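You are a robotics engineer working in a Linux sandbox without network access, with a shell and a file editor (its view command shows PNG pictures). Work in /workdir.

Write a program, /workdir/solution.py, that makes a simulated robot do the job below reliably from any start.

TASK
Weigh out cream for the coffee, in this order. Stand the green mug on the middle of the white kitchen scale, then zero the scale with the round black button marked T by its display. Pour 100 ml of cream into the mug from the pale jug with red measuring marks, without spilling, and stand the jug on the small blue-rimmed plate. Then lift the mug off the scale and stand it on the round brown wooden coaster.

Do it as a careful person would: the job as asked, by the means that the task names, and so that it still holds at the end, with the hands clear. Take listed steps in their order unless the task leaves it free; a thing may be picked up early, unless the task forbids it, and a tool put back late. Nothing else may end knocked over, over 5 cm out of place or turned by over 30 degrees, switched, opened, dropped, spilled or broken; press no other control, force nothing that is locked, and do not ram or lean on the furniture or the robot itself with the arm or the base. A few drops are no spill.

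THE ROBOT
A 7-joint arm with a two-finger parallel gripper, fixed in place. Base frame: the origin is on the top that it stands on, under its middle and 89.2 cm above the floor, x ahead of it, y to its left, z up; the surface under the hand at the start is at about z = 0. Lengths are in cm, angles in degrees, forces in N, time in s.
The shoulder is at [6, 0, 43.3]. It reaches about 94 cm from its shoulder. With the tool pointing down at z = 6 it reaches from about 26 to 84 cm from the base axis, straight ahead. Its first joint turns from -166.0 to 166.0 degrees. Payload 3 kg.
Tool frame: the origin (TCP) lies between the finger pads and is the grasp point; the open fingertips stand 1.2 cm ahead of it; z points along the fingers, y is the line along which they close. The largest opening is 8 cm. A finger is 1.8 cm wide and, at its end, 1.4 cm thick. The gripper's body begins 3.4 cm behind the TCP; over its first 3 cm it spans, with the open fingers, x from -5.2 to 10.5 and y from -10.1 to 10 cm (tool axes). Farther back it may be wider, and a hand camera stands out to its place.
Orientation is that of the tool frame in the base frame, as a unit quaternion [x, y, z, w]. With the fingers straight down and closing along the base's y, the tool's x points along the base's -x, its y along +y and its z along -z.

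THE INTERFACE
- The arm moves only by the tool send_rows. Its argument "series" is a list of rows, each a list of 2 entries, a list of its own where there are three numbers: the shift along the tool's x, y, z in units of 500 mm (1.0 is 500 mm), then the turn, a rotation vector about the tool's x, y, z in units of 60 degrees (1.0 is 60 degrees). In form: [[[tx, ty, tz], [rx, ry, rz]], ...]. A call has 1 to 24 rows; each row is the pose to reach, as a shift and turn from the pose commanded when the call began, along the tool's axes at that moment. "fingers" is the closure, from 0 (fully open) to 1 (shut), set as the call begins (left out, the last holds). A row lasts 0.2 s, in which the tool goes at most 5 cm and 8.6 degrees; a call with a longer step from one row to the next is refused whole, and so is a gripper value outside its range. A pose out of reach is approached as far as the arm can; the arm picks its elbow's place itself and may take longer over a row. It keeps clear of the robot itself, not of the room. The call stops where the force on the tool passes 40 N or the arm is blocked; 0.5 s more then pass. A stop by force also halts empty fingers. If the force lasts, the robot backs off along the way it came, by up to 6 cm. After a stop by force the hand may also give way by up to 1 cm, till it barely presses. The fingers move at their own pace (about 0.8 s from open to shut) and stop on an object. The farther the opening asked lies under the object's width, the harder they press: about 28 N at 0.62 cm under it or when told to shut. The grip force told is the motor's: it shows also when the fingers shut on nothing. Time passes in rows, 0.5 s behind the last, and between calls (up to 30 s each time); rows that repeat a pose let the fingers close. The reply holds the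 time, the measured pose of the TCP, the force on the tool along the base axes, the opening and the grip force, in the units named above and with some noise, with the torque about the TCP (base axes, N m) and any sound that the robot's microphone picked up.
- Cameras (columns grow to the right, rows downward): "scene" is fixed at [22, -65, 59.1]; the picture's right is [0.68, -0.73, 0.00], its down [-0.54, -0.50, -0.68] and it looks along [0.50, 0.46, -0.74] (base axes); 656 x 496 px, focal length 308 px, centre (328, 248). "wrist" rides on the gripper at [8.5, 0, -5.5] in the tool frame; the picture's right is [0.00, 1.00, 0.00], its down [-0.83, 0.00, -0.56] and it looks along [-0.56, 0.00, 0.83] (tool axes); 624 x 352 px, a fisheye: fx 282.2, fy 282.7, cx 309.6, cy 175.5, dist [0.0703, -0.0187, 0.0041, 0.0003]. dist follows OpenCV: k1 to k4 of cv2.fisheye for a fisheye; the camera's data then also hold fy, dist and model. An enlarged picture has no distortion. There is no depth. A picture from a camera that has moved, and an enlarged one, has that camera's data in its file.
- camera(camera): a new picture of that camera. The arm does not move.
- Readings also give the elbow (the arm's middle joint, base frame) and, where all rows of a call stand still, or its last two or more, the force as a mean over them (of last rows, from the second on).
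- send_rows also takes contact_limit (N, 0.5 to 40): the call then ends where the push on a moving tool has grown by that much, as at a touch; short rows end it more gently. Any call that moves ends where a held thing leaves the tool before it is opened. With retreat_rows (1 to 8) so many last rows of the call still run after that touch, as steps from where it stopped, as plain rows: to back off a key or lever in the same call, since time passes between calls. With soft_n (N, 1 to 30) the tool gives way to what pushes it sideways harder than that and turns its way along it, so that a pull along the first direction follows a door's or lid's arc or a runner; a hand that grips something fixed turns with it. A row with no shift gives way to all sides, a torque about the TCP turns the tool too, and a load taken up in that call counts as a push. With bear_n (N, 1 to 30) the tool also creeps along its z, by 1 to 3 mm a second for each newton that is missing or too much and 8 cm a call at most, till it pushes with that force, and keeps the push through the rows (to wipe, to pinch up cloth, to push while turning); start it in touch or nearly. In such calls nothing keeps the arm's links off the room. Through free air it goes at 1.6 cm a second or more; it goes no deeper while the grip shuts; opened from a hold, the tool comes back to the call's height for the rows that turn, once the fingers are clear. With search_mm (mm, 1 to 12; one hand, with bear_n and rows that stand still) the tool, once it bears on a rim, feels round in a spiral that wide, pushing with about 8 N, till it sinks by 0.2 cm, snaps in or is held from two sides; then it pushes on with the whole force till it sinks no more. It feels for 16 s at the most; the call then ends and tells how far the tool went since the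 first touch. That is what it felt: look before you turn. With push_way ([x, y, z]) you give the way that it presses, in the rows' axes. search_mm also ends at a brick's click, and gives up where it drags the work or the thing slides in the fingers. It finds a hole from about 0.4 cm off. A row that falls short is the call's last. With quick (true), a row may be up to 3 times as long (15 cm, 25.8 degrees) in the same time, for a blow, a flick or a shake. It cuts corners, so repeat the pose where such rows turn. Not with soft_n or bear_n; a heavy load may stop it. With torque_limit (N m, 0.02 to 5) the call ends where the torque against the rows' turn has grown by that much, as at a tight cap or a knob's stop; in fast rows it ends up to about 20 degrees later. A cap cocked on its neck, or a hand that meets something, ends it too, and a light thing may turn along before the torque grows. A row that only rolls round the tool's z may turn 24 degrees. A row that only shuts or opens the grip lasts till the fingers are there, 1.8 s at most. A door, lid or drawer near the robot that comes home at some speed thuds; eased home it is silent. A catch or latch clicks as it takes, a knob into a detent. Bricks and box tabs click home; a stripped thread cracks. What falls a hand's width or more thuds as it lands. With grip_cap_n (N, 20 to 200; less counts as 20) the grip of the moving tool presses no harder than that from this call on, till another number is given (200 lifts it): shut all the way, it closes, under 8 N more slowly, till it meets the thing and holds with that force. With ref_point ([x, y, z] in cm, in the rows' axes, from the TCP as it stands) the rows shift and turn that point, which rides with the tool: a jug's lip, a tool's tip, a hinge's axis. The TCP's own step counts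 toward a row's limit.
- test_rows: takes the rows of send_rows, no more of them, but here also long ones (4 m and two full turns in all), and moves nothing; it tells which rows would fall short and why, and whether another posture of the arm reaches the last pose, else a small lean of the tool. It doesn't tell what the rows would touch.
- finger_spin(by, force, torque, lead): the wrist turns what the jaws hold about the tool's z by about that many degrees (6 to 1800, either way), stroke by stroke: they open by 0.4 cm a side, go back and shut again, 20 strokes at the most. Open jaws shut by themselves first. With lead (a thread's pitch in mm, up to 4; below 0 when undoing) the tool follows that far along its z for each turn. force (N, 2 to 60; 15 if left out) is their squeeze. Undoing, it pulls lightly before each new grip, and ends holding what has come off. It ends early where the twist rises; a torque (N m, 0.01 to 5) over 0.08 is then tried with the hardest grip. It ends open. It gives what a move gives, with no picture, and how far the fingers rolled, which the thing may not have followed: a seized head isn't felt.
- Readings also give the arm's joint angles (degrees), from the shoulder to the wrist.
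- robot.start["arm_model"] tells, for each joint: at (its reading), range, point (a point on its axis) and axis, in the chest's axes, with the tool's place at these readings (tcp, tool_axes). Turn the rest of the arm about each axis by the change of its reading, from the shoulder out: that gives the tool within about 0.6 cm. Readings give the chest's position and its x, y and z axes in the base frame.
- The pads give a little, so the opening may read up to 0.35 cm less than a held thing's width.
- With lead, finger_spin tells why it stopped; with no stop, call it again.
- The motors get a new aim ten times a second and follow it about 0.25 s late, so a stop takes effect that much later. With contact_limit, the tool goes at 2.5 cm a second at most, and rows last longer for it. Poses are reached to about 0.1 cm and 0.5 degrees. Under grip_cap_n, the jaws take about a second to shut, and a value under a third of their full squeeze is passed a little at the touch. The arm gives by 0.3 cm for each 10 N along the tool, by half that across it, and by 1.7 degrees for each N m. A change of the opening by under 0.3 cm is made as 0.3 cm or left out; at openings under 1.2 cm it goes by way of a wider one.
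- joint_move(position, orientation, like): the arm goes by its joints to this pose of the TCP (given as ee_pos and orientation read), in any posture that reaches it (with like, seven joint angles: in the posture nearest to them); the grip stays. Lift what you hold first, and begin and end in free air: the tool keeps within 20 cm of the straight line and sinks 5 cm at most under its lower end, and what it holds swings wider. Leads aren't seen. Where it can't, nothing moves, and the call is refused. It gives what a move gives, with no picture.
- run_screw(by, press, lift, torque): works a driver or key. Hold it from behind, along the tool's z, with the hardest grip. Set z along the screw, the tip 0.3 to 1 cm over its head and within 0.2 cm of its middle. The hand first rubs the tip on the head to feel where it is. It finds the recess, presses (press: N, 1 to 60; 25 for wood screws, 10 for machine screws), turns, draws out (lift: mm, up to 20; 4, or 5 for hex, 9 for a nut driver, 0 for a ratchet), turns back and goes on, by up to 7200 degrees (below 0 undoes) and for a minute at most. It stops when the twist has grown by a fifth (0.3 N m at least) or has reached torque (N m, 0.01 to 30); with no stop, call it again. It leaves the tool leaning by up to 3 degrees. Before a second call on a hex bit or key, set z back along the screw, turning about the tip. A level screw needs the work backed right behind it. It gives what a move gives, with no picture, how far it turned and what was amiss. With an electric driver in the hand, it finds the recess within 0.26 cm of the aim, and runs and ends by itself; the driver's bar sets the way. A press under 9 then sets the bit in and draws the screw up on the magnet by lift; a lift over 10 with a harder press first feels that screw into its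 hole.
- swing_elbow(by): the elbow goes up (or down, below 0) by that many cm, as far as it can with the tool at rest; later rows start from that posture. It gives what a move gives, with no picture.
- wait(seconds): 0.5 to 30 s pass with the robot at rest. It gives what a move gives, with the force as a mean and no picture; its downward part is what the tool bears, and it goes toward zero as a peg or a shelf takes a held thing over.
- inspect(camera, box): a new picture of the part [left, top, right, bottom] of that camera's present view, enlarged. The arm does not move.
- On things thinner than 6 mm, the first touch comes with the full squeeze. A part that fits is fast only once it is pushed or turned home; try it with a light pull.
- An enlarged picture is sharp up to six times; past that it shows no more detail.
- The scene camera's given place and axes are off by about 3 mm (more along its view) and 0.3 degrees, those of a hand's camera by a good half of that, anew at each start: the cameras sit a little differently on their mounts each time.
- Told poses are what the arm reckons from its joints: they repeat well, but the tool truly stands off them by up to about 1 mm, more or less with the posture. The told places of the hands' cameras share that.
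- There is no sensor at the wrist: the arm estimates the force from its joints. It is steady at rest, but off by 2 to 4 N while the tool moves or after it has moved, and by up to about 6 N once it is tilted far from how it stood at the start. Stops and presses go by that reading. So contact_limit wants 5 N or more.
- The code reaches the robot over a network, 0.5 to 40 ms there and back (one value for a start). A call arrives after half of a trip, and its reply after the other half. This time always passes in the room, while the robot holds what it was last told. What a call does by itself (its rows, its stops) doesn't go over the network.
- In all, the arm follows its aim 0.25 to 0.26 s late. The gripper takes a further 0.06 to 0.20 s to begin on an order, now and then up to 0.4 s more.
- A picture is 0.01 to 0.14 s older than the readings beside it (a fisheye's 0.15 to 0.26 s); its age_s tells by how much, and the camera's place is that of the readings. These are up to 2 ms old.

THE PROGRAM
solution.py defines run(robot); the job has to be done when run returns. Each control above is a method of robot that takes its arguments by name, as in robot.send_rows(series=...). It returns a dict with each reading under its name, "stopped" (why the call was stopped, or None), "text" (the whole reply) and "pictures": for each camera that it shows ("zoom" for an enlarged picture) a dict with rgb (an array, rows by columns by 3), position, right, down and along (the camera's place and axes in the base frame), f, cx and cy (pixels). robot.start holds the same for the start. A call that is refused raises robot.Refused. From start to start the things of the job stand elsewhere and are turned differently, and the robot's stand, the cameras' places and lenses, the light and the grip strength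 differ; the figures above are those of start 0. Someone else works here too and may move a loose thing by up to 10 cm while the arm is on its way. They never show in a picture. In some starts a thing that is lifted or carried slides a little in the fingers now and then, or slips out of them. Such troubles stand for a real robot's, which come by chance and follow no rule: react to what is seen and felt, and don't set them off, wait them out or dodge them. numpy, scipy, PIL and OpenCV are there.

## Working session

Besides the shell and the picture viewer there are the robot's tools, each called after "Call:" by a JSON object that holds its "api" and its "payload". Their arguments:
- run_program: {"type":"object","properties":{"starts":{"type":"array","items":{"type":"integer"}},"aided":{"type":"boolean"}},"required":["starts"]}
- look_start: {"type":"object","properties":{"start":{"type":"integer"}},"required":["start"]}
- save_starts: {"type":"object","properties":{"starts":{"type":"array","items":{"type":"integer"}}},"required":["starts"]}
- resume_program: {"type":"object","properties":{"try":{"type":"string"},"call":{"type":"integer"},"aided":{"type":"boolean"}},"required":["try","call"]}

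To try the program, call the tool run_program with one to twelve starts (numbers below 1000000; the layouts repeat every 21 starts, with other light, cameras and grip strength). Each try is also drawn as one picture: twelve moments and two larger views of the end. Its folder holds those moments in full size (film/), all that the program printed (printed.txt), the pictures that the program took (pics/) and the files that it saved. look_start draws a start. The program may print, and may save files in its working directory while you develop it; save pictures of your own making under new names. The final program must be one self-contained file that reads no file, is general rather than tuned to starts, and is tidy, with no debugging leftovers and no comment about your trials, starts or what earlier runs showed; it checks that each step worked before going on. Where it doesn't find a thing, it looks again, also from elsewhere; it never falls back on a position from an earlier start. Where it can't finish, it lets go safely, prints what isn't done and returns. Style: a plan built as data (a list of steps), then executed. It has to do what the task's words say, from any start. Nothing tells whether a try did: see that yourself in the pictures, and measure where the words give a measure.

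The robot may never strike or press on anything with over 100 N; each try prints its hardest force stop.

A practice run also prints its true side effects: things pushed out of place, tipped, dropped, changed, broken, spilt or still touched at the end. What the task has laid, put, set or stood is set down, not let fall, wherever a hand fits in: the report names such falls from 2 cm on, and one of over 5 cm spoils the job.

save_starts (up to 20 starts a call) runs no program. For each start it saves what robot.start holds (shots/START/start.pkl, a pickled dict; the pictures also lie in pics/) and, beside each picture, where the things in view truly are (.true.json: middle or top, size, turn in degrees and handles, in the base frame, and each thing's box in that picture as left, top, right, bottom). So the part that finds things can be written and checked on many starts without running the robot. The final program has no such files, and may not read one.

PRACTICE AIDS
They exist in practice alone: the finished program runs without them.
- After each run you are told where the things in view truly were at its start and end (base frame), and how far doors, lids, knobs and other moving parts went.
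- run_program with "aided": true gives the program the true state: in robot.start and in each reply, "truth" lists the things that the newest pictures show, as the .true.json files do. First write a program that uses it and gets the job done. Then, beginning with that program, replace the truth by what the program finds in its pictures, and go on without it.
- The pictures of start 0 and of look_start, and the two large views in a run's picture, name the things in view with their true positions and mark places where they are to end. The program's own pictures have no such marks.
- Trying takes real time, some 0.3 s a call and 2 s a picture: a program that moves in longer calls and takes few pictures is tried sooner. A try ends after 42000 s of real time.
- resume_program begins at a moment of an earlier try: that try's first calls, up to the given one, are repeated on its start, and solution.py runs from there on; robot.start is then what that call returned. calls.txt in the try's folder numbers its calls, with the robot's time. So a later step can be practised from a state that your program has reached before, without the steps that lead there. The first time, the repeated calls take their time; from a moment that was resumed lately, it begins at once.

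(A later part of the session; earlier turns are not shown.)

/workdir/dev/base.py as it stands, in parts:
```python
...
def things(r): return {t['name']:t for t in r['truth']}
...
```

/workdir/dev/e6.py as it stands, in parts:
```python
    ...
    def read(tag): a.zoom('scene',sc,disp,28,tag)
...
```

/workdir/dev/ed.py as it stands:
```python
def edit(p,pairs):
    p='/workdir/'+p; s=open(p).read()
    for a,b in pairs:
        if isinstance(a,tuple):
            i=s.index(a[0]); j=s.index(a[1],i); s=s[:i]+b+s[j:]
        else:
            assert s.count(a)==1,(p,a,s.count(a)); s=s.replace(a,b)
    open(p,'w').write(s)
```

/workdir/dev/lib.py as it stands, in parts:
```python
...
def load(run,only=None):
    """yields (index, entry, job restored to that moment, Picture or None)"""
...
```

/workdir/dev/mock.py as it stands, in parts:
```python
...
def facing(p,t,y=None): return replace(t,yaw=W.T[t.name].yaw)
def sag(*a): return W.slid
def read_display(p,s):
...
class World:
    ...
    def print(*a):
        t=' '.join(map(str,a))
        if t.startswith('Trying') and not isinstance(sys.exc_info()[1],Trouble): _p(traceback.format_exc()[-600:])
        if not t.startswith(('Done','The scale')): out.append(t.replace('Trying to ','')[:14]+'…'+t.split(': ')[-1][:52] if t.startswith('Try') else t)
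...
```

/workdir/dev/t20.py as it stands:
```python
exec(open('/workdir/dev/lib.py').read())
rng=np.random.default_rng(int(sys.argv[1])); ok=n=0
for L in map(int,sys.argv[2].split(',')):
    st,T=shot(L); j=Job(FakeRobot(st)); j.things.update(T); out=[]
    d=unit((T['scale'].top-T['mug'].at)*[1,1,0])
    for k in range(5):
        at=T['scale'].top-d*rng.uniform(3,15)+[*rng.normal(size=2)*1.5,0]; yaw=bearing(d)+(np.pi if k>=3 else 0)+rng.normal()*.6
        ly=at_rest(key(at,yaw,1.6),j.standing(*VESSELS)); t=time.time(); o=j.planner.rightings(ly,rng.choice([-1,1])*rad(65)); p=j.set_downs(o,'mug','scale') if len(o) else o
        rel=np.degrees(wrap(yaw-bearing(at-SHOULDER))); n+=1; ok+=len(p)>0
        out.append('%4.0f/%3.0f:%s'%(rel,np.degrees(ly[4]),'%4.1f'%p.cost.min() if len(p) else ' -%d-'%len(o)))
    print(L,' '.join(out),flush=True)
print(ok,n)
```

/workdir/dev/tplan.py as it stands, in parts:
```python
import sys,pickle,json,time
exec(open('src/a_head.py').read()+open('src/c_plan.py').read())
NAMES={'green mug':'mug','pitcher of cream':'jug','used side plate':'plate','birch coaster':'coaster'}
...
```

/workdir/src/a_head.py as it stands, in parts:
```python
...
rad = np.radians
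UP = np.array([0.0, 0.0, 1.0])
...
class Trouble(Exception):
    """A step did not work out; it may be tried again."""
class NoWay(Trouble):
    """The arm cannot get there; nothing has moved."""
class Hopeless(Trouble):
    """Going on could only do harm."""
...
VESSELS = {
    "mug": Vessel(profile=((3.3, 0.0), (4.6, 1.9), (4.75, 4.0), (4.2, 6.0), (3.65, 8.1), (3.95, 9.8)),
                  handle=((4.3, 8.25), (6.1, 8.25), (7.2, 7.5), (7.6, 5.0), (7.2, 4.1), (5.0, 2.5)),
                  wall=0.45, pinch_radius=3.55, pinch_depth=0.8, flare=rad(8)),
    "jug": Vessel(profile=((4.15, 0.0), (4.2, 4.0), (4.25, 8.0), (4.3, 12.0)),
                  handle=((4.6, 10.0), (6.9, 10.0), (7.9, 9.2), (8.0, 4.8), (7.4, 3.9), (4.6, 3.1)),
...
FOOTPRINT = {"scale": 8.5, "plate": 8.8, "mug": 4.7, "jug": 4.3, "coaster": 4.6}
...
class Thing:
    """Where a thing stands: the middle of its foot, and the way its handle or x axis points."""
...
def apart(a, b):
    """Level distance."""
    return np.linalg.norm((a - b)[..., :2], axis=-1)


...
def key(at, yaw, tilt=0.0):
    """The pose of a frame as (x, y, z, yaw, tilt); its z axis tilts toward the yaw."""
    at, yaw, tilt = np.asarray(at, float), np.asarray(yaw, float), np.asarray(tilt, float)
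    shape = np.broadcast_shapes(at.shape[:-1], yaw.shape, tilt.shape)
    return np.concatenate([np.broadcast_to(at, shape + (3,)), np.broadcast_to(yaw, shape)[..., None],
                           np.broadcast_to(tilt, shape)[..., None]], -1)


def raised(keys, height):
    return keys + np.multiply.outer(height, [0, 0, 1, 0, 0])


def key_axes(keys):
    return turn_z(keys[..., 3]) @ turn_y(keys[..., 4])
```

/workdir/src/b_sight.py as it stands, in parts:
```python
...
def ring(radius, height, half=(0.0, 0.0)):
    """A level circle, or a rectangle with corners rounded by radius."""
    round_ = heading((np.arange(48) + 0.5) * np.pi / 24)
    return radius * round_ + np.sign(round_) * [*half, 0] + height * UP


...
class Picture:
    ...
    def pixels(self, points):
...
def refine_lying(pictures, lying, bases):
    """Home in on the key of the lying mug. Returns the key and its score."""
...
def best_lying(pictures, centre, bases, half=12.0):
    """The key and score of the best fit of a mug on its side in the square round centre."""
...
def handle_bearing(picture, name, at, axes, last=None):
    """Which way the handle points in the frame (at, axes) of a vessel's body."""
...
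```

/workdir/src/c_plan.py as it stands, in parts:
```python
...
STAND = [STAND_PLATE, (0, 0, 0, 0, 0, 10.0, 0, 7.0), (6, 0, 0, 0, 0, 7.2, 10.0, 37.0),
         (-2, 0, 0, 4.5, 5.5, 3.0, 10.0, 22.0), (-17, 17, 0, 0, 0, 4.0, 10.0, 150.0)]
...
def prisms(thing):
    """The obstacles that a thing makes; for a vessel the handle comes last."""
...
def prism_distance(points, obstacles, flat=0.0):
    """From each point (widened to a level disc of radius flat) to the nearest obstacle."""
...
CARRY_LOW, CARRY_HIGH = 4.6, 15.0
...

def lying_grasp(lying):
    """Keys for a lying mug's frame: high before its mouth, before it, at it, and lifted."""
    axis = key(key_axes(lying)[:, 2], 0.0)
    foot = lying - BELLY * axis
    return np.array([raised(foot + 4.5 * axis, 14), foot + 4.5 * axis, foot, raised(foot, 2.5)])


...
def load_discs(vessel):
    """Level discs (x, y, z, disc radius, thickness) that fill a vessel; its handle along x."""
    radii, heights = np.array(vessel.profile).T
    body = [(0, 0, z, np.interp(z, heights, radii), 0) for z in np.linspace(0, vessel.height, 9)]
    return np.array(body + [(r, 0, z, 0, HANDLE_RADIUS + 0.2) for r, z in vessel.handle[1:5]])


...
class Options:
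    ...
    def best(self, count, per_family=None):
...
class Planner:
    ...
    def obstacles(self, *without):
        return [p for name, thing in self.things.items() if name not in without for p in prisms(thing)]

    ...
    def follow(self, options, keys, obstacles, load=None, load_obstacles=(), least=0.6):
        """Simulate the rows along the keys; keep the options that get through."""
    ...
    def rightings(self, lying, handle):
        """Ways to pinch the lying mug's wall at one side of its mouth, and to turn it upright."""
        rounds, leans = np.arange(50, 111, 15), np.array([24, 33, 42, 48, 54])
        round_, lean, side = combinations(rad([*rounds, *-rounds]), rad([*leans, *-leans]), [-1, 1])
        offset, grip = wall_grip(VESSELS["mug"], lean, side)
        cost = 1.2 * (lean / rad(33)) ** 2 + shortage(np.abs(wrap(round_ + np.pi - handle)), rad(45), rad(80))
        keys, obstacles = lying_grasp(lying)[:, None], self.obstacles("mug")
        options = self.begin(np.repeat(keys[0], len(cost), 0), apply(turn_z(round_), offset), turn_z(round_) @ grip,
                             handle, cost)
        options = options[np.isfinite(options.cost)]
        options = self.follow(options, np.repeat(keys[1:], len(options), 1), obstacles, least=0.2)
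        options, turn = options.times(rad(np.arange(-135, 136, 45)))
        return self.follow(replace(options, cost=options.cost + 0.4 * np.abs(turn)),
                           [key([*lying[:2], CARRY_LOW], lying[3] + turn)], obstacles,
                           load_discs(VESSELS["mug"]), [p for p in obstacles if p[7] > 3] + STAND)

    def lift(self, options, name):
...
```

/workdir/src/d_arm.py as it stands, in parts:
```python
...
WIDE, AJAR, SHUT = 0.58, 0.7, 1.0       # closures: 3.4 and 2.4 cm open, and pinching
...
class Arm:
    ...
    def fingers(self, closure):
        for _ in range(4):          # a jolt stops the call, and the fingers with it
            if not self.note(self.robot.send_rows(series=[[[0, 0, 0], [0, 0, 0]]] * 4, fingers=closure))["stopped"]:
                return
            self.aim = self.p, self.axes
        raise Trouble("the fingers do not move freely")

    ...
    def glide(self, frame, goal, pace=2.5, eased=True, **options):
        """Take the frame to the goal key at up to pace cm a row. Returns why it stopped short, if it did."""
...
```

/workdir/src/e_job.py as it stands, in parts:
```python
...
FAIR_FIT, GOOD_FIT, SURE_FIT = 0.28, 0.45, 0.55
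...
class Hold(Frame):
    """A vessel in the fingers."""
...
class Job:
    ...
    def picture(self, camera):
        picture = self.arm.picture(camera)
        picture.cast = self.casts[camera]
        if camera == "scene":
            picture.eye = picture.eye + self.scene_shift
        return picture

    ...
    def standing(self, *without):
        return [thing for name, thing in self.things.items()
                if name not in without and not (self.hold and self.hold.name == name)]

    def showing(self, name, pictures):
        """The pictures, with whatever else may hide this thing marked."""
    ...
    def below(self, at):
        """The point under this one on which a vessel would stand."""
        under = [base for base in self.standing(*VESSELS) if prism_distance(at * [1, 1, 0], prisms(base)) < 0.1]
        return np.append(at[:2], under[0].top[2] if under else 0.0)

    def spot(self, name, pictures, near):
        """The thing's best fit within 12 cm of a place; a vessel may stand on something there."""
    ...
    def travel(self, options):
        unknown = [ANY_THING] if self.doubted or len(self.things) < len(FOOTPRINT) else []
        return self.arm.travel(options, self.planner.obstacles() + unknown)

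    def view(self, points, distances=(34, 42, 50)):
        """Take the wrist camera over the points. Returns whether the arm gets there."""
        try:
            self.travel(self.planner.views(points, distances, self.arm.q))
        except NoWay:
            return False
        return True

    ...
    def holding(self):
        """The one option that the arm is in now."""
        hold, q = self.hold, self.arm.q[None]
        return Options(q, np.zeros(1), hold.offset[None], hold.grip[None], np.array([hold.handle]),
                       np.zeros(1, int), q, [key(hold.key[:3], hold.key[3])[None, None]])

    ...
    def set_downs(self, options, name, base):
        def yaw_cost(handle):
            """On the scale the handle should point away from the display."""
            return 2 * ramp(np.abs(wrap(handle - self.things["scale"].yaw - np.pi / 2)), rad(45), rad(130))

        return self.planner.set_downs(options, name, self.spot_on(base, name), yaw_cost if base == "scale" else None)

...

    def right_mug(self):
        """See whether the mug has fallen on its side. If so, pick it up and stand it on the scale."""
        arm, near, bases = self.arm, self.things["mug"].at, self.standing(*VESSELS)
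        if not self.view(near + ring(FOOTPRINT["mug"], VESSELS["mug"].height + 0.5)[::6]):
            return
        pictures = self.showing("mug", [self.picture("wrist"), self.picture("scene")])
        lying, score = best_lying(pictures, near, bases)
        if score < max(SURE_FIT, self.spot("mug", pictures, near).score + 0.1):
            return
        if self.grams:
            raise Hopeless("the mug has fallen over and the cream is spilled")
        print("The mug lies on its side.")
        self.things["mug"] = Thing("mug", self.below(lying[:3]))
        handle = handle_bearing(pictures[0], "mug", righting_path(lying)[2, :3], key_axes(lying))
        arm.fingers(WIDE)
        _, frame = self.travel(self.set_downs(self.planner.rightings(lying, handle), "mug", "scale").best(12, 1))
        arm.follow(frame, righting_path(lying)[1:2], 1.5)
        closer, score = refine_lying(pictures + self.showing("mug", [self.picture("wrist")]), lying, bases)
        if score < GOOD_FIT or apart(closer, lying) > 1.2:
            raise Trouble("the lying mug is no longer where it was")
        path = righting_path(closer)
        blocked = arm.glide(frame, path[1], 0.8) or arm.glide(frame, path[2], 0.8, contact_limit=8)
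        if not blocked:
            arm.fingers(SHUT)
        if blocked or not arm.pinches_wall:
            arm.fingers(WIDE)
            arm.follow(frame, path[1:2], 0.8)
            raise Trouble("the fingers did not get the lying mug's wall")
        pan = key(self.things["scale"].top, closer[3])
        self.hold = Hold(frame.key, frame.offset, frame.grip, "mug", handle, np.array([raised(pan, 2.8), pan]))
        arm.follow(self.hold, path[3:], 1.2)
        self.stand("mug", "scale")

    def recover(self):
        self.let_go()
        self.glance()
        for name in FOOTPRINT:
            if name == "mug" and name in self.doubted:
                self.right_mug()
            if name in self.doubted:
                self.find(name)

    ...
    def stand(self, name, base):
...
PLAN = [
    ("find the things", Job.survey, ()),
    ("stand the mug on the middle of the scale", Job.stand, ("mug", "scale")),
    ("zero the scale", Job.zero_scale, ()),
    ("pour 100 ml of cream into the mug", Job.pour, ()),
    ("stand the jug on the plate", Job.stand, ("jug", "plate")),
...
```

```bash
cd /workdir; export OPENBLAS_NUM_THREADS=1; python3 - <<'P'
exec(open('dev/ed.py').read())
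edit('src/e_job.py',[
(('    def right_mug(self):','    def recover(self):'),'''    def right_mug(self):
        """See whether the mug has fallen on its side. If so, pick it up and stand it on the scale."""
        arm, near, bases = self.arm, self.things["mug"].at, self.standing(*VESSELS)
        if not self.view(near + ring(FOOTPRINT["mug"], VESSELS["mug"].height + 0.5)[::6]):
            return
        pictures = self.showing("mug", [self.picture("wrist"), self.picture("scene")])
        lying, score = best_lying(pictures, near, bases)
        if score < max(SURE_FIT, self.spot("mug", pictures, near).score + 0.1):
            return
        if self.grams:
            raise Hopeless("the mug has fallen over and the cream is spilled")
        print("The mug lies on its side.")
        self.things["mug"], keys = Thing("mug", self.below(lying[:3])), lying_grasp(lying)
        handle = handle_bearing(pictures[0], "mug", keys[2, :3], key_axes(lying))
        rightings = self.planner.rightings(lying, handle).best(200)
        arm.fingers(WIDE)
        plan, frame = self.travel(self.set_downs(rightings, "mug", "scale").best(12, 1) if len(rightings) else rightings)
        arm.follow(frame, keys[1:2], 1.5)
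        closer, score = refine_lying(pictures + self.showing("mug", [self.picture("wrist")]), lying, bases)
        if score < GOOD_FIT or apart(closer, lying) > 1.2:
            raise Trouble("the lying mug is no longer where it was")
        _, before, at, lifted = lying_grasp(closer)
        blocked = arm.glide(frame, before, 0.8) or arm.glide(frame, at, 0.8, contact_limit=8)
        if not blocked:
            arm.fingers(SHUT)
        if blocked or not arm.pinches_wall:
            arm.fingers(WIDE)
            arm.follow(frame, [before], 0.8)
            raise Trouble("the fingers did not get the lying mug's wall")
        upright = plan.paths[2][0, -1]
        pan = key(self.things["scale"].top, upright[3])
        self.hold = Hold(frame.key, frame.offset, frame.grip, "mug", handle, np.array([raised(pan, 2.5), pan]))
        arm.follow(self.hold, [lifted, upright], 1.2)
        self.stand("mug", "scale")

'''),
])
for f in ('dev/t19.py',):
    s=open(f).read().replace('righting_path','lying_grasp'); open(f,'w').write(s)
P
(python3 dev/t20.py 0 0,1,2,4,5,6,7,8,9,10 > /tmp/a.txt 2>&1 &); python3 dev/t20.py 1 11,12,13,14,15,16,17,18,19,20; sleep 8; cat /tmp/a.txt
cat > dev/t22.py <<'P'
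# standing mugs must not be taken for lying ones
exec(open('/workdir/dev/lib.py').read())
R=[]
for run in sys.argv[1:]:
  for d in sorted(glob.glob('/workdir/runs/%03d_start*'%int(run))):
    name='%s:%s'%(run,d.split('start')[1]); scene=None
    for i,e,j,pic in load(name,lambda i,e:e['call']=='camera'):
        T=e['T']
        if e['cam']=='scene': scene=(pic,T.get('mug'))
        elif 'look_closely' in e['stack'] and 'mug' in T and 'scale' in j.things and np.linalg.norm(pic.pixels(T['mug'].at+6*UP)-pic.centre)<70:
            P=j.showing('mug',[pic]+([scene[0]] if scene and scene[1] and apart(scene[1].at,T['mug'].at)<.3 and not j.hold else []))
            R.append((best_lying(P,T['mug'].at,j.standing(*VESSELS))[1],j.spot('mug',P,T['mug'].at).score,len(P),name,i))
a=np.array([r[:2] for r in R]); print(len(R),'lying max %.2f'%a[:,0].max(),'standing min %.2f'%a[:,1].min(),'worst',[('%.2f %.2f'%r[:2],*r[2:]) for r in sorted(R,key=lambda r:r[1]-r[0])[:5]])
P
(python3 dev/t22.py 14 > /tmp/a.txt 2>&1 &); python3 dev/t22.py 18; sleep 10; cat /tmp/a.txt
```

```text
11  -51/ 98: 2.7    5/ 96: 3.3  -32/ 98: 4.3  164/104: 4.1  164/104: 3.9
12  -67/ 98: 6.9   21/ 98: 3.9  -34/ 92: 3.3  127/106: 4.8  123/114: -0-
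13  -29/ 90: 1.8  -74/ 82: 1.5  -48/ 98: 3.1   99/ 98: 1.1  134/102: -0-
14  -69/ 82: 1.3  -18/ 98: 2.8  -28/ 80: 1.6  156/ 98: -0-  149/104: 3.9
15  -79/ 98: 3.4 -118/ 98: 4.6  -86/ 92: 2.8   57/ 98: 1.8  115/102: 2.8
16  159/ 70: 1.1 -123/ 94: 1.8  146/ 98: 2.5  -13/104: -0-   -2/ 98: -0-
17  -32/ 94: 3.0  -36/ 98: 4.5  -20/ 80: 1.6  107/ 98: 1.8  135/ 98: 1.6
18  -62/ 74: 1.2  -55/ 84: 1.0  -76/ 98: 3.0  116/112: 5.2   80/ 98: 0.8
19  -16/ 98: 4.2  -70/ 98: -0-  -15/ 80: 4.3  168/106: -0-  179/100: -0-
20  -12/ 82: 1.6   39/ 82: 1.4  -35/ 78: 1.2  143/104: 2.5 -177/100: 3.6
42 50
0  -36/ 74: 1.4  -69/ 82: 1.5 -122/ 98: 4.2  131/108: 4.7 -169/100: 4.3
1  -83/ 94: 4.1  -99/ 98: 6.5  -38/ 98: -0-  175/114: -0-  135/104: 3.7
2   11/ 82: 1.3  -26/ 82: 1.7  -19/ 98: 3.7 -159/ 98: 3.7 -170/114: -0-
4 -173/ 98: 5.3  120/ 94: 1.7  173/ 84: 3.2  -56/110: -0-   46/ 98: 4.1
5  -77/ 98: 2.8 -107/ 96: 3.2  -60/ 98: 3.0  148/106: 3.8  127/106: 2.5
6  -20/ 98: 2.3  -37/ 98: 3.5  -87/ 98: 2.7   98/ 98: 1.6  155/110: -0-
7    3/ 94: 1.9  -24/ 80: 1.7  -94/ 98: 3.7  152/104: 3.6   94/102: 2.5
8  -39/ 98: 3.6   -3/100: 3.4  -34/ 90: 2.1  136/ 98: 3.0   41/ 98: 3.2
9    6/ 98: -0-   28/ 82: 1.4  -60/ 98: 2.6  117/ 98: 1.4  139/114: -0-
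10  -53/ 86: 1.4   17/ 96: 2.3  -45/100: 8.6  113/ 98: 2.4  172/102: -0-
42 50
42 lying max 0.57 standing min 0.24 worst [('0.40 0.30', 2, '18:48', 165), ('0.32 0.27', 2, '18:53', 167), ('0.41 0.39', 2, '18:55', 33), ('0.23 0.24', 2, '18:57', 174), ('0.26 0.31', 2, '18:58', 218)]
37 lying max 0.53 standing min 0.30 worst [('0.30 0.35', 2, '14:9', 42), ('0.24 0.33', 2, '14:9', 169), ('0.27 0.37', 2, '14:10', 187), ('0.36 0.48', 1, '14:19', 162), ('0.34 0.47', 2, '14:10', 59)]
```

```bash
cd /workdir; export OPENBLAS_NUM_THREADS=1; python3 - <<'P'
exec(open('dev/ed.py').read())
edit('src/e_job.py',[
('''pictures = self.showing("mug", [self.picture("wrist"), self.picture("scene")])
        lying, score''','''pictures = self.showing("mug", [self.picture("wrist")])
        lying, score'''),
('''        rightings = self.planner.rightings(lying, handle).best(200)
        arm.fingers(WIDE)
        plan, frame = self.travel(self.set_downs(rightings, "mug", "scale").best(12, 1) if len(rightings) else rightings)
''','''        plans = self.set_downs(self.planner.rightings(lying, handle), "mug", "scale")
        arm.fingers(WIDE)
        plan, frame = self.travel(plans.best(12, 1))
'''),
])
edit('src/c_plan.py',[
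('''        return self.follow(replace(options, cost=options.cost + 0.4 * np.abs(turn)),
                           [key([*lying[:2], CARRY_LOW], lying[3] + turn)], obstacles,
                           load_discs(VESSELS["mug"]), [p for p in obstacles if p[7] > 3] + STAND)
''','''        options = self.follow(replace(options, cost=options.cost + 0.4 * np.abs(turn)),
                              [key([*lying[:2], CARRY_LOW], lying[3] + turn)], obstacles,
                              load_discs(VESSELS["mug"]), [p for p in obstacles if p[7] > 3] + STAND)
        if not len(options):
            raise NoWay("the hand cannot get at the lying mug's mouth")
        return options.best(200)
'''),
])
s=open('dev/t22.py').read().replace("[pic]+([scene[0]] if scene and scene[1] and apart(scene[1].at,T['mug'].at)<.3 and not j.hold else [])","[pic]"); open('dev/t22.py','w').write(s)
s=open('dev/mock.py').read().replace("def sag(*a)","def best_lying(*a): return None,0\ndef sag(*a)"); open('dev/mock.py','w').write(s)
P
cat > dev/lay.py <<'P'

# ---- practice only: tip the mug at the scale's edge, stop once it stands on the scale ----
del PLAN[2:]
_carry=Job.carry; _bl=best_lying; _rl=refine_lying
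def carry(self,plans):
    if getattr(self,'laid',0) or apart(self.things['scale'].at,np.array([44.9,-26.1,0]))+apart(self.things['plate'].at,np.array([60.9,-68.4,0]))<2: return _carry(self,plans)
    self.laid=1; h=self.hold; rng=np.random.default_rng(int(abs(h.key[0])*1000)); end=plans.best(1).paths[1][0,-1]
    line=h.key+np.linspace(0,1,80)[:,None]*(end-h.key); d=prism_distance(line[:,:3]*[1,1,0],prisms(self.things['scale']))
    k=line[min(79,np.argmax(d<4)+rng.integers(0,16))]; self.arm.follow(h,[k]); tilt=rad(38)*rng.choice([-1,1])
    for sign in (1,-1):
        k2=k+[0,0,1,0,tilt*sign]
        if len(self.planner.follow(self.holding(),[k2[None]],self.planner.obstacles('mug'))): break
    self.arm.follow(h,[k2]); self.arm.fingers(.55); self.arm.follow(h,[k2+key(6*key_axes(k2)[:,2],0.)]); self.arm.follow(h,[key(h.key[:3]+3*UP,h.key[3])]); h.key=k
    raise Trouble('tipped on purpose')
Job.carry=carry
def best_lying(*a):
    r=_bl(*a); print('   lying',r[0][:3].round(1),np.degrees(r[0][3:]).round(),'%.2f'%r[1],'true tilt',TRUTH['mug'].score); return r
def refine_lying(p,*a):
    r=_rl(p,*a)
    if len(p)>1: print('   closer',r[0][:3].round(1),np.degrees(r[0][3:]).round(),'%.2f'%r[1])
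    return r
P
python3 dev/t22.py 18 & python3 dev/mock.py 0,1,23 0.5; wait; sh dev/build.sh hooks lay
```

```text
0 OK  100 g, sim 188 cpu 8 ['move mug @3', 'slip jug @121'] ['stand the jug …a move was cut short (left the tool).']
1 OK  100 g, sim 192 cpu 10 ['slide jug 0.8 @133', 'move mug @146'] ['stand the mug …the mug is no longer where it was.']
23 OK  100 g, sim 183 cpu 14 ['move scale @24'] []
42 lying max 0.59 standing min 0.47 worst [('0.40 0.47', 1, '18:48', 165), ('0.49 0.59', 1, '18:54', 181), ('0.52 0.62', 1, '18:44', 163), ('0.40 0.51', 1, '18:55', 176), ('0.47 0.59', 1, '18:58', 218)]
1834 lines
```

Call:
{"api": "run_program", "payload": {"starts": [210,232,233,236,238,239,240,242], "aided": true}}

```text
start 210: the program ran to its end; ended at 90 s after 53 calls; force stops 1, the hardest at 40 N; side effects: none; picture: runs/022_start210/film.png
truly, at the start (base frame, cm): green mug middle [34.5, 0.9, 4.9], turned 5.0 degrees; kitchen scale pan top [46.2, -24.8, 1.8], turned -45.0 degrees; kitchen scale tare button middle [42.7, -36.0, 1.9], slid to -0.0 (shut 0.0, open 0.2); pitcher of cream middle [53.3, -47.1, 6.0], turned 9.0 degrees; used side plate middle [60.9, -68.4, 1.0], turned -137.0 degrees; birch coaster middle [25.2, -44.5, 0.4], turned 52.0 degrees; kitchen scale middle [44.9, -26.1, 0.9], turned -45.0 degrees
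truly, at the end (base frame, cm): green mug middle [47.5, -25.4, 6.7], turned -7.0 degrees; kitchen scale pan top [46.2, -24.8, 1.8], turned -45.0 degrees; kitchen scale tare button middle [42.7, -36.0, 1.9], slid to -0.0 (shut 0.0, open 0.2); pitcher of cream middle [53.3, -47.1, 6.0], turned 9.0 degrees; used side plate middle [60.9, -68.4, 1.0], turned -137.0 degrees; birch coaster middle [25.2, -44.5, 0.4], turned 52.0 degrees; kitchen scale middle [44.9, -26.1, 0.9], turned -45.0 degrees
truly, parts that move: kitchen scale tare button slides from 0 (shut) to 2 (open) mm: -0 at the start, -0 to -0 on the way, -0 at the end
Trying to stand the mug on the middle of the scale: a move was cut short (stopped in row 8: the held thing left the tool; the commanded pose is now the measured
   real 244 s, cpu 21 s, sim 90 s, calls 53

start 232: the program ran to its end; ended at 133 s after 75 calls; force stops 0; side effects: none; picture: runs/022_start232/film.png
truly, at the start (base frame, cm): green mug middle [30.5, 9.3, 4.9], turned -96.0 degrees; kitchen scale pan top [42.4, -13.9, 1.8], turned -45.0 degrees; kitchen scale tare button middle [38.9, -25.2, 1.9], slid to -0.0 (shut 0.0, open 0.2); pitcher of cream middle [50.8, -29.9, 6.0], turned -97.0 degrees; used side plate middle [55.4, -56.9, 1.0], turned 88.0 degrees; birch coaster middle [15.1, -22.8, 0.4], turned 22.0 degrees; kitchen scale middle [41.1, -15.2, 0.9], turned -45.0 degrees
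truly, at the end (base frame, cm): green mug middle [43.7, -13.7, 6.7], turned -18.0 degrees; kitchen scale pan top [42.3, -13.9, 1.8], turned -45.0 degrees; kitchen scale tare button middle [38.9, -25.1, 1.9], slid to -0.0 (shut 0.0, open 0.2); pitcher of cream middle [50.8, -29.9, 6.0], turned -97.0 degrees; used side plate middle [55.4, -56.9, 1.0], turned 88.0 degrees; birch coaster middle [15.1, -22.8, 0.4], turned 22.0 degrees; kitchen scale middle [41.1, -15.2, 0.9], turned -45.0 degrees
truly, parts that move: kitchen scale tare button slides from 0 (shut) to 2 (open) mm: -0 at the start, -0 to -0 on the way, -0 at the end
Trying to stand the mug on the middle of the scale: the mug is no longer where it was.
Trying to stand the mug on the middle of the scale: tipped on purpose.
   real 468 s, cpu 25 s, sim 133 s, calls 75

start 233: the program ran to its end; ended at 207 s after 131 calls; force stops 0; side effects: none; picture: runs/022_start233/film.png
truly, at the start (base frame, cm): green mug middle [26.1, 29.2, 4.9], turned 148.0 degrees; kitchen scale pan top [56.0, 20.1, 1.8], turned 0.0 degrees; kitchen scale tare button middle [61.5, 9.7, 1.9], slid to -0.0 (shut 0.0, open 0.2); pitcher of cream middle [75.9, 32.8, 6.0], turned -97.0 degrees; used side plate middle [88.7, 5.6, 1.0], turned 90.0 degrees; birch coaster middle [21.2, 4.7, 0.4], turned -30.0 degrees; kitchen scale middle [56.0, 18.3, 0.9], turned 0.0 degrees
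truly, at the end (base frame, cm): green mug middle [51.2, 17.5, 6.7], turned 118.0 degrees; kitchen scale pan top [56.0, 20.1, 1.8], turned 0.0 degrees; kitchen scale tare button middle [61.5, 9.7, 1.9], slid to -0.0 (shut 0.0, open 0.2); pitcher of cream middle [75.9, 32.8, 6.0], turned -97.0 degrees; used side plate middle [88.7, 5.6, 1.0], turned 90.0 degrees; birch coaster middle [21.2, 4.7, 0.4], turned -30.0 degrees; kitchen scale middle [56.0, 18.3, 0.9], turned 0.0 degrees
truly, parts that move: kitchen scale tare button slides from 0 (shut) to 2 (open) mm: -0 at the start, -0 to -0 on the way, -0 at the end
Trying to stand the mug on the middle of the scale: tipped on purpose.
Trying to stand the mug on the middle of the scale: the hand cannot get at the lying mug's mouth.
Trying to stand the mug on the middle of the scale: the mug is not where the fingers were to meet it.
Trying to stand the mug on the middle of the scale: the mug is not where the fingers were to meet it.
Trying to stand the mug on the middle of the scale: the mug is not where the fingers were to meet it.
Trying to stand the mug on the middle of the scale: the mug is not where the fingers were to meet it.
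Trying to stand the mug on the middle of the scale: the mug stands 5.7 cm off the middle of the scale.
Not done: stand the mug on the middle of the scale.
   real 774 s, cpu 33 s, sim 207 s, calls 131

start 236: the program ran to its end; ended at 89 s after 58 calls; force stops 0; side effects: none; picture: runs/022_start236/film.png
truly, at the start (base frame, cm): green mug middle [47.4, -8.7, 4.9], turned -179.0 degrees; kitchen scale pan top [52.3, -31.0, 1.8], turned -45.0 degrees; kitchen scale tare button middle [48.9, -42.2, 1.9], slid to -0.0 (shut 0.0, open 0.2); pitcher of cream middle [70.8, -55.6, 6.0], turned -4.0 degrees; used side plate middle [44.6, -58.8, 1.0], turned 42.0 degrees; birch coaster middle [28.8, -19.0, 0.4], turned 50.0 degrees; kitchen scale middle [51.1, -32.2, 0.9], turned -45.0 degrees
truly, at the end (base frame, cm): green mug middle [52.9, -29.1, 6.7], turned 77.0 degrees; kitchen scale pan top [52.3, -31.0, 1.8], turned -45.0 degrees; kitchen scale tare button middle [48.8, -42.2, 1.9], slid to -0.0 (shut 0.0, open 0.2); pitcher of cream middle [70.8, -55.6, 6.0], turned -4.0 degrees; used side plate middle [44.6, -58.8, 1.0], turned 42.0 degrees; birch coaster middle [28.8, -19.0, 0.4], turned 50.0 degrees; kitchen scale middle [51.1, -32.3, 0.9], turned -45.0 degrees
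truly, parts that move: kitchen scale tare button slides from 0 (shut) to 2 (open) mm: -0 at the start, -0 to -0 on the way, -0 at the end
Trying to stand the mug on the middle of the scale: tipped on purpose.
   real 299 s, cpu 21 s, sim 89 s, calls 58

start 238: the program ran to its end; ended at 162 s after 106 calls; force stops 0; side effects: green mug tipped; picture: runs/022_start238/film.png
truly, at the start (base frame, cm): green mug middle [23.5, 16.8, 4.9], turned -157.0 degrees; kitchen scale pan top [52.8, 10.1, 1.8], turned 0.0 degrees; kitchen scale tare button middle [58.3, -0.3, 1.9], slid to -0.0 (shut 0.0, open 0.2); pitcher of cream middle [74.3, 14.2, 6.0], turned -156.0 degrees; used side plate middle [83.5, -11.6, 1.0], turned 8.0 degrees; birch coaster middle [32.4, -10.2, 0.4], turned -139.0 degrees; kitchen scale middle [52.8, 8.3, 0.9], turned 0.0 degrees
truly, at the end (base frame, cm): green mug middle [28.0, 11.4, 3.6], turned 98.0 degrees; kitchen scale pan top [52.8, 10.1, 1.8], turned 0.0 degrees; pitcher of cream middle [74.3, 14.2, 6.0], turned -156.0 degrees; used side plate middle [83.5, -11.6, 1.0], turned 8.0 degrees; birch coaster middle [32.4, -10.2, 0.4], turned -139.0 degrees
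truly, parts that move: kitchen scale tare button slides from 0 (shut) to 2 (open) mm: -0 at the start, -0 to -0 on the way, -0 at the end
Trying to stand the mug on the middle of the scale: tipped on purpose.
Trying to stand the mug on the middle of the scale: the mug is no longer where it was.
Trying to stand the mug on the middle of the scale: the mug is no longer where it was.
Trying to stand the mug on the middle of the scale: the mug is not where the fingers were to meet it.
Trying to stand the mug on the middle of the scale: the mug is not to be seen standing anywhere.
Not done: stand the mug on the middle of the scale.
   real 665 s, cpu 37 s, sim 162 s, calls 106

start 239: the program ran to its end; ended at 110 s after 65 calls; force stops 0; side effects: green mug broken; green mug was dropped, not set down; picture: runs/022_start239/film.png
truly, at the start (base frame, cm): green mug middle [13.3, 31.6, 4.9], turned 158.0 degrees; kitchen scale pan top [38.2, 27.0, 1.8], turned 45.0 degrees; kitchen scale tare button middle [49.4, 23.5, 1.9], slid to -0.0 (shut 0.0, open 0.2); pitcher of cream middle [48.0, 54.5, 6.0], turned 69.0 degrees; used side plate middle [74.0, 43.6, 1.0], turned 3.0 degrees; birch coaster middle [28.6, -0.6, 0.4], turned -137.0 degrees
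truly, at the end (base frame, cm): green mug middle [8972.7, 10177.4, -6087.5], turned -37.0 degrees; kitchen scale pan top [38.2, 27.0, 1.8], turned 45.0 degrees; kitchen scale tare button middle [49.4, 23.5, 1.9], slid to -0.0 (shut 0.0, open 0.2); pitcher of cream middle [48.0, 54.5, 6.0], turned 69.0 degrees; used side plate middle [74.0, 43.6, 1.0], turned 3.0 degrees; birch coaster middle [28.6, -0.6, 0.4], turned -137.0 degrees
truly, parts that move: kitchen scale tare button slides from 0 (shut) to 2 (open) mm: -0 at the start, -0 to -0 on the way, -0 at the end
Trying to stand the mug on the middle of the scale: tipped on purpose.
Trying to stand the mug on the middle of the scale: the mug is not to be seen standing anywhere.
Not done: stand the mug on the middle of the scale.
   real 275 s, cpu 31 s, sim 110 s, calls 65

start 240: the program ran to its end; ended at 143 s after 87 calls; force stops 0; side effects: none; picture: runs/022_start240/film.png
truly, at the start (base frame, cm): green mug middle [36.0, -5.9, 4.9], turned -4.0 degrees; kitchen scale pan top [57.4, -29.0, 1.8], turned -45.0 degrees; kitchen scale tare button middle [54.0, -40.2, 1.9], slid to -0.0 (shut 0.0, open 0.2); pitcher of cream middle [79.9, -35.1, 6.0], turned -101.0 degrees; used side plate middle [65.2, -58.2, 1.0], turned 64.0 degrees; birch coaster middle [32.3, -34.6, 0.4], turned 155.0 degrees
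truly, at the end (base frame, cm): green mug middle [58.3, -27.3, 6.7], turned 75.0 degrees; kitchen scale pan top [57.4, -29.0, 1.8], turned -45.0 degrees; kitchen scale tare button middle [54.0, -40.2, 1.9], slid to -0.0 (shut 0.0, open 0.2); pitcher of cream middle [79.9, -35.1, 6.0], turned -101.0 degrees; used side plate middle [65.2, -58.2, 1.0], turned 64.0 degrees; birch coaster middle [32.3, -34.6, 0.4], turned 155.0 degrees; kitchen scale middle [56.2, -30.2, 0.9], turned -45.0 degrees
truly, parts that move: kitchen scale tare button slides from 0 (shut) to 2 (open) mm: -0 at the start, -0 to -0 on the way, -0 at the end
Trying to stand the mug on the middle of the scale: tipped on purpose.
Trying to stand the mug on the middle of the scale: the mug stands 2.0 cm off the middle of the scale.
   real 447 s, cpu 24 s, sim 143 s, calls 87

start 242: the program ran to its end; ended at 124 s after 87 calls; force stops 0; side effects: green mug tipped; picture: runs/022_start242/film.png
truly, at the start (base frame, cm): green mug middle [28.2, 26.8, 4.9], turned 101.0 degrees; kitchen scale pan top [46.5, 39.5, 1.8], turned 45.0 degrees; kitchen scale tare button middle [57.7, 36.1, 1.9], slid to -0.0 (shut 0.0, open 0.2); pitcher of cream middle [60.2, 64.2, 6.0], turned -148.0 degrees; used side plate middle [77.5, 33.8, 1.0], turned -38.0 degrees; birch coaster middle [57.3, 15.8, 0.4], turned -79.0 degrees; kitchen scale middle [47.7, 38.2, 0.9], turned 45.0 degrees
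truly, at the end (base frame, cm): green mug middle [29.4, 26.2, 5.5], turned 147.0 degrees; kitchen scale pan top [46.5, 39.5, 1.8], turned 45.0 degrees; kitchen scale tare button middle [57.7, 36.1, 1.9], slid to -0.0 (shut 0.0, open 0.2); pitcher of cream middle [60.2, 64.2, 6.0], turned -148.0 degrees; used side plate middle [77.5, 33.8, 1.0], turned -38.0 degrees; birch coaster middle [57.3, 15.8, 0.4], turned -79.0 degrees; kitchen scale middle [47.7, 38.2, 0.9], turned 45.0 degrees
truly, parts that move: kitchen scale tare button slides from 0 (shut) to 2 (open) mm: -0 at the start, -0 to -0 on the way, -0 at the end
Trying to stand the mug on the middle of the scale: tipped on purpose.
Trying to stand the mug on the middle of the scale: the hand cannot get at the lying mug's mouth.
Trying to stand the mug on the middle of the scale: the hand cannot get at the lying mug's mouth.
Trying to stand the mug on the middle of the scale: the hand cannot get at the lying mug's mouth.
Trying to stand the mug on the middle of the scale: the hand cannot get at the lying mug's mouth.
Trying to stand the mug on the middle of the scale: the hand cannot get at the lying mug's mouth.
Trying to stand the mug on the middle of the scale: the hand cannot get at the lying mug's mouth.
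Not done: stand the mug on the middle of the scale.
   real 441 s, cpu 34 s, sim 124 s, calls 87
```

```bash
cd /workdir; cp dev/solution_021.py solution.py; for s in 210 232 233 236 238 239 240 242; do echo "== $s"; sed -n '/Done: find/,$p' runs/022_start$s/notes.txt | grep -v "pin mug\|Done: find\|real " | cut -c1-150 | head -32; done
```

```text
== 210
   [hang] mug [ 1.1 -0.8 -4. ] tilt 22 of 0 z 4.6 gap 0.0 33.6 t 44.6
   [stopped] send_rows stopped in row 8: the held thing left the tool; the commanded pose is now the measured one t 44.6
Trying to stand the mug on the middle of the scale: a move was cut short (stopped in row 8: the held thing left the tool; the commanded pose is now th
   [hang] mug [-0.3  0.2 -4.6] tilt 0 of 0 z 4.6 gap 0.0 32.9 t 46.7
   lying [32.4  0.7  4.6] [31. 98.] 0.40 true tilt 0
   look mug True 0.63 err 0.18 dz 0.0 yaw -1 t 56.7
   [stopped] send_rows stopped in row 2: the force on the tool passed its limit at 40 N (the readings are from after the stop); the commanded pose is 
   [hang] mug [ 0.1 -0.4  0.1] tilt 1 of 0 z 4.5 gap 0.58 42.7 t 73.7
   grip mug gap 0.58 sag 0.3/0.0 d [-0.03 -0.36 -0.13] tilt 1 yaw -4 t 73.7
   grip mug gap 0.58 sag 0.2/0.0 d [-0.11 -0.34 -0.19] tilt 2 yaw -4 t 78.5
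   pin scale 0.56 err 0.30 dz 0.0 yaw -0
   look mug True 0.75 err 0.29 dz 0.0 yaw -1 t 90.2
Done: stand the mug on the middle of the scale.
== 232
   [truth] mug moved [30.7 11.   0. ] -> [36.3 11.1  0. ] yaw -96->-95 tilt 0 t 40.6 tcp [31.68, 14.67, 12.83]
Trying to stand the mug on the middle of the scale: the mug is no longer where it was.
   lying [35.6 10.8  4.4] [30. 98.] 0.32 true tilt 0
   look mug True 0.69 err 0.33 dz 0.0 yaw -1 t 52.3
   [hang] mug [-0.1 -0.1  0.2] tilt 2 of 0 z 4.6 gap 0.81 25.9 t 69.8
   grip mug gap 0.81 sag 0.1/0.0 d [-0.05 -0.05 -0.13] tilt 2 yaw 1 t 69.8
   [hang] mug [ -1.7 -12.3  -5.9] tilt 98 of 38 z 5.6 gap 3.63 0.1 t 78.6
   [hang] mug [ -1.6 -12.4 -11.8] tilt 98 of 38 z 10.3 gap 3.63 0.2 t 80.0
   [hang] mug [ -5.5 -12.4 -12.1] tilt 98 of 0 z 13.3 gap 3.63 0.1 t 82.5
Trying to stand the mug on the middle of the scale: tipped on purpose.
   lying [34.5  4.5  4.7] [125.  98.] 0.68 true tilt 98
The mug lies on its side.
   closer [34.6  4.5  4.4] [124.  98.] 0.67
   [hang] mug [ 0.2  0.3 -0.3] tilt 95 of 98 z 7.3 gap 0.59 26.0 t 105.6
   grip mug gap 0.59 sag 0.0/0.0 d [ 0.28 -0.32 -0.87] tilt 4 yaw -17 t 117.3
   grip mug gap 0.59 sag -0.3/0.0 d [ 0.18 -0.27 -1.03] tilt 5 yaw -17 t 120.7
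   pin scale 0.46 err 0.03 dz 0.0 yaw 2
   [hang] mug [ 0.2  0.1 -0.6] tilt 0 of 0 z 2.4 gap 2.37 0.0 t 127.7
   look mug True 0.72 err 0.35 dz 0.0 yaw 2 t 133.1
Done: stand the mug on the middle of the scale.
== 233
   [hang] mug [-0.  -0.   0.1] tilt 1 of 0 z 4.6 gap 0.78 35.2 t 44.2
   grip mug gap 0.78 sag -0.1/0.0 d [-0.03 -0.05 -0.03] tilt 1 yaw 0 t 44.2
   [hang] mug [-1.1  0.6 -2.4] tilt 13 of 38 z 5.7 gap 3.61 1.0 t 52.2
   [hang] mug [  3.8  -2.6 -16.8] tilt 88 of 38 z 10.4 gap 3.58 0.0 t 53.5
   [hang] mug [ 10.9  -2.7 -14.6] tilt 98 of 0 z 13.3 gap 3.58 0.1 t 56.0
Trying to stand the mug on the middle of the scale: tipped on purpose.
   lying [38.4 20.9  4.4] [183.  98.] 0.68 true tilt 98
The mug lies on its side.
Trying to stand the mug on the middle of the scale: the hand cannot get at the lying mug's mouth.
   lying [38.5 21.5  5.9] [194.  98.] 0.50 true tilt 98
   look mug True 0.51 err 1.60 dz 4.2 yaw 77 t 71.3
Trying to stand the mug on the middle of the scale: the mug is not where the fingers were to meet it.
   lying [38.4 21.5  5.2] [194.  98.] 0.50 true tilt 98
   look mug True 0.48 err 1.68 dz 4.2 yaw 77 t 93.0
Trying to stand the mug on the middle of the scale: the mug is not where the fingers were to meet it.
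   lying [38.5 20.8  4.6] [184.  98.] 0.60 true tilt 98
   look mug True 0.53 err 1.38 dz 4.2 yaw 77 t 114.3
Trying to stand the mug on the middle of the scale: the mug is not where the fingers were to meet it.
   lying [37.7 21.3  4.9] [190.  97.] 0.50 true tilt 98
   look mug True 0.52 err 1.31 dz 4.2 yaw 77 t 135.4
Trying to stand the mug on the middle of the scale: the mug is not where the fingers were to meet it.
   lying [37.8 20.8  4.7] [176.  96.] 0.59 true tilt 98
The mug lies on its side.
   closer [38.1 20.8  4.6] [187.  99.] 0.63
   [hang] mug [ 0.4 -0.7  0.6] tilt 95 of 99 z 7.7 gap 0.67 35.8 t 176.7
   [hang] mug [ 1.5  1.7 -1.4] tilt 27 of 33 z 5.6 gap 0.34 35.4 t 184.9
   grip mug gap 0.34 sag -0.0/0.0 d [ 1.57  1.93 -4.29] tilt 25 yaw -5 t 189.0
   grip mug gap 0.34 sag -0.1/0.0 d [ 1.46  1.97 -4.37] tilt 25 yaw -5 t 192.5
   pin scale 0.35 err 0.14 dz 0.0 yaw 0
   [hang] mug [ 2.7  5.2 -2.2] tilt 0 of 0 z 3.9 gap 2.44 0.1 t 197.2
   look mug True 0.72 err 0.09 dz 0.0 yaw -2 t 202.1
Trying to stand the mug on the middle of the scale: the mug stands 5.7 cm off the middle of the scale.
== 236
   [hang] mug [0.  0.2 0.2] tilt 2 of 0 z 4.6 gap 0.54 44.0 t 40.5
   grip mug gap 0.54 sag -0.0/0.0 d [ 0.05  0.13 -0.09] tilt 2 yaw 2 t 40.5
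   [hang] mug [ 0.6 -0.  -4. ] tilt 0 of 38 z 5.6 gap 3.62 0.1 t 47.7
   [hang] mug [  0.6  -0.1 -10. ] tilt 0 of 38 z 10.4 gap 3.62 0.0 t 49.0
   [hang] mug [ -3.1   0.1 -13.3] tilt 0 of 0 z 13.3 gap 3.62 0.1 t 51.5
Trying to stand the mug on the middle of the scale: tipped on purpose.
   lying [ 50.6 -15.2   4.7] [225.  98.] 0.41 true tilt 0
   look mug True 0.70 err 0.21 dz 0.0 yaw 0 t 60.5
   [hang] mug [ 0.1 -0.1  0.2] tilt 2 of 0 z 4.6 gap 0.48 44.5 t 73.4
   grip mug gap 0.48 sag -0.0/0.0 d [ 0.12 -0.04 -0.02] tilt 2 yaw -3 t 73.4
   grip mug gap 0.48 sag -0.2/0.0 d [ 0.12 -0.01 -0.08] tilt 2 yaw -3 t 77.3
   pin scale 0.68 err 0.24 dz 0.0 yaw -0
   look mug True 0.78 err 0.05 dz 0.0 yaw -1 t 89.2
Done: stand the mug on the middle of the scale.
== 238
   [hang] mug [0.1 0.2 0.2] tilt 1 of 0 z 4.6 gap 0.79 39.0 t 45.3
   grip mug gap 0.79 sag 0.2/0.0 d [ 0.14  0.22 -0.01] tilt 1 yaw -1 t 45.3
   [hang] mug [  5.9   5.8 -13.5] tilt 98 of 38 z 5.7 gap 3.6 0.1 t 52.8
   [hang] mug [  5.8   5.8 -19.4] tilt 98 of 38 z 10.4 gap 3.6 0.1 t 54.1
   [hang] mug [ 13.2   5.9 -14.6] tilt 98 of 0 z 13.3 gap 3.6 0.0 t 56.6
Trying to stand the mug on the middle of the scale: tipped on purpose.
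   lying [27.5 10.7  4.7] [300.  98.] 0.46 true tilt 98
   look mug True 0.53 err 1.21 dz 4.2 yaw 74 t 65.2
Trying to stand the mug on the middle of the scale: the mug is no longer where it was.
   lying [27.2 11.7  4.6] [339.  98.] 0.48 true tilt 98
   look mug True 0.40 err 0.64 dz 4.2 yaw 14 t 79.2
Trying to stand the mug on the middle of the scale: the mug is no longer where it was.
   lying [29.3 10.3  4.7] [153.  98.] 0.45 true tilt 98
   look mug True 0.43 err 1.25 dz 4.2 yaw -122 t 98.3
Trying to stand the mug on the middle of the scale: the mug is not where the fingers were to meet it.
   lying [27.1 11.   4.7] [294.  99.] 0.47 true tilt 98
   look mug False [27. 10.  0.] t 123.9
   look mug False [30.  9.  0.] t 125.5
Trying to stand the mug on the middle of the scale: the mug is not to be seen standing anywhere.
Not done: stand the mug on the middle of the scale.
== 239
   [hang] mug [-0.  -0.3  0.1] tilt 1 of 0 z 4.6 gap 0.58 36.0 t 46.5
   grip mug gap 0.58 sag 1.4/1.4 d [ 0.11 -0.22  1.3 ] tilt 1 yaw -6 t 46.5
   [hang] mug [-0.1 -0.3  1.5] tilt 1 of 0 z 3.7 gap 0.58 36.7 t 48.9
   [hang] mug [-13511.4  -5474.7   2766.4] tilt 61 of 38 z 4.7 gap 3.58 0.0 t 53.2
   [send_rows] heard: crash t 53.2
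   [hang] mug [-13532.4  -5370.6   2860.4] tilt 61 of 38 z 9.4 gap 3.58 0.1 t 54.5
   [hang] mug [-12383.8  -5417.9  -6128.4] tilt 61 of 0 z 12.4 gap 3.58 0.3 t 57.0
Trying to stand the mug on the middle of the scale: tipped on purpose.
   lying [10.3 15.9  4.9] [211.  98.] 0.29 true tilt 61
   look mug False [23. 30.  0.] t 65.8
   look mug False [39. 73.  0.] t 104.8
Trying to stand the mug on the middle of the scale: the mug is not to be seen standing anywhere.
Not done: stand the mug on the middle of the scale.
== 240
   [hang] mug [0.  0.2 0.2] tilt 2 of 0 z 4.6 gap 0.82 24.1 t 43.9
   grip mug gap 0.82 sag 0.1/0.0 d [ 0.04  0.16 -0.09] tilt 2 yaw 1 t 43.9
   [hang] mug [-0.7  0.  -2. ] tilt 19 of 38 z 5.6 gap 3.65 0.6 t 52.0
   [hang] mug [  8.9  -2.2 -19.7] tilt 84 of 38 z 10.3 gap 3.62 0.0 t 53.3
   [hang] mug [ 17.1  -1.7 -14.7] tilt 97 of 0 z 13.4 gap 3.62 0.1 t 55.8
Trying to stand the mug on the middle of the scale: tipped on purpose.
   lying [ 49.4 -10.9   4.7] [135.  98.] 0.67 true tilt 97
The mug lies on its side.
   closer [ 49.3 -11.    4.7] [135.  97.] 0.68
   [hang] mug [0.9 0.2 0.3] tilt 94 of 97 z 7.7 gap 0.75 24.2 t 79.9
   [hang] mug [2.6 1.2 1.5] tilt 38 of 65 z 6.8 gap 0.65 24.1 t 84.2
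   grip mug gap 0.62 sag -0.2/0.0 d [ 1.89  0.72 -1.34] tilt 28 yaw 18 t 92.9
   [hang] mug [2.4 1.1 1.2] tilt 28 of 0 z 4.6 gap 0.62 23.7 t 96.5
   grip mug gap 0.62 sag 1.0/1.0 d [ 1.87  0.79 -0.45] tilt 28 yaw 18 t 96.5
   pin scale 0.61 err 0.26 dz 0.0 yaw -0
   [hang] mug [2.3 1.  2.3] tilt 28 of 0 z 3.0 gap 0.62 24.0 t 98.0
   [hang] mug [3.1 3.4 1.8] tilt 15 of 0 z 0.9 gap 2.45 0.3 t 105.9
   look mug True 0.72 err 0.34 dz 0.0 yaw -1 t 110.7
Trying to stand the mug on the middle of the scale: the mug stands 2.0 cm off the middle of the scale.
   [hang] mug [ 0.1 -0.4  0.3] tilt 3 of 0 z 4.6 gap 0.7 23.8 t 129.6
   grip mug gap 0.7 sag -0.0/0.0 d [ 0.06 -0.2  -0.1 ] tilt 3 yaw -6 t 129.6
   grip mug gap 0.7 sag 0.0/0.0 d [ 0.1  -0.22 -0.11] tilt 3 yaw -6 t 131.1
   pin scale 0.72 err 0.15 dz 0.0 yaw -0
   look mug True 0.79 err 0.08 dz 0.0 yaw 1 t 142.9
Done: stand the mug on the middle of the scale.
== 242
   [hang] mug [-0.1 -0.1  0.1] tilt 1 of 0 z 4.6 gap 0.47 26.6 t 66.6
   grip mug gap 0.47 sag -0.2/0.0 d [-0.07 -0.06 -0.08] tilt 1 yaw 0 t 66.6
   [hang] mug [8.5 7.4 1.6] tilt 98 of 38 z 5.6 gap 3.56 0.1 t 74.2
   [hang] mug [ 8.4  7.3 -4.4] tilt 98 of 38 z 10.3 gap 3.56 0.0 t 75.6
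   [hang] mug [  6.9   7.2 -12.8] tilt 98 of 0 z 13.3 gap 3.56 0.1 t 78.1
Trying to stand the mug on the middle of the scale: tipped on purpose.
   lying [31.5 26.1  4.7] [233.  97.] 0.57 true tilt 98
The mug lies on its side.
Trying to stand the mug on the middle of the scale: the hand cannot get at the lying mug's mouth.
   lying [31.4 25.9  4.7] [232.  95.] 0.56 true tilt 98
The mug lies on its side.
Trying to stand the mug on the middle of the scale: the hand cannot get at the lying mug's mouth.
   lying [31.5 25.8  4.7] [232.  95.] 0.57 true tilt 98
The mug lies on its side.
Trying to stand the mug on the middle of the scale: the hand cannot get at the lying mug's mouth.
   lying [31.5 25.8  4.7] [232.  96.] 0.59 true tilt 98
The mug lies on its side.
Trying to stand the mug on the middle of the scale: the hand cannot get at the lying mug's mouth.
   lying [31.4 25.8  4.7] [232.  95.] 0.58 true tilt 98
The mug lies on its side.
Trying to stand the mug on the middle of the scale: the hand cannot get at the lying mug's mouth.
   lying [31.4 25.8  4.6] [233.  97.] 0.59 true tilt 98
The mug lies on its side.
Trying to stand the mug on the middle of the scale: the hand cannot get at the lying mug's mouth.
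Not done: stand the mug on the middle of the scale.
```

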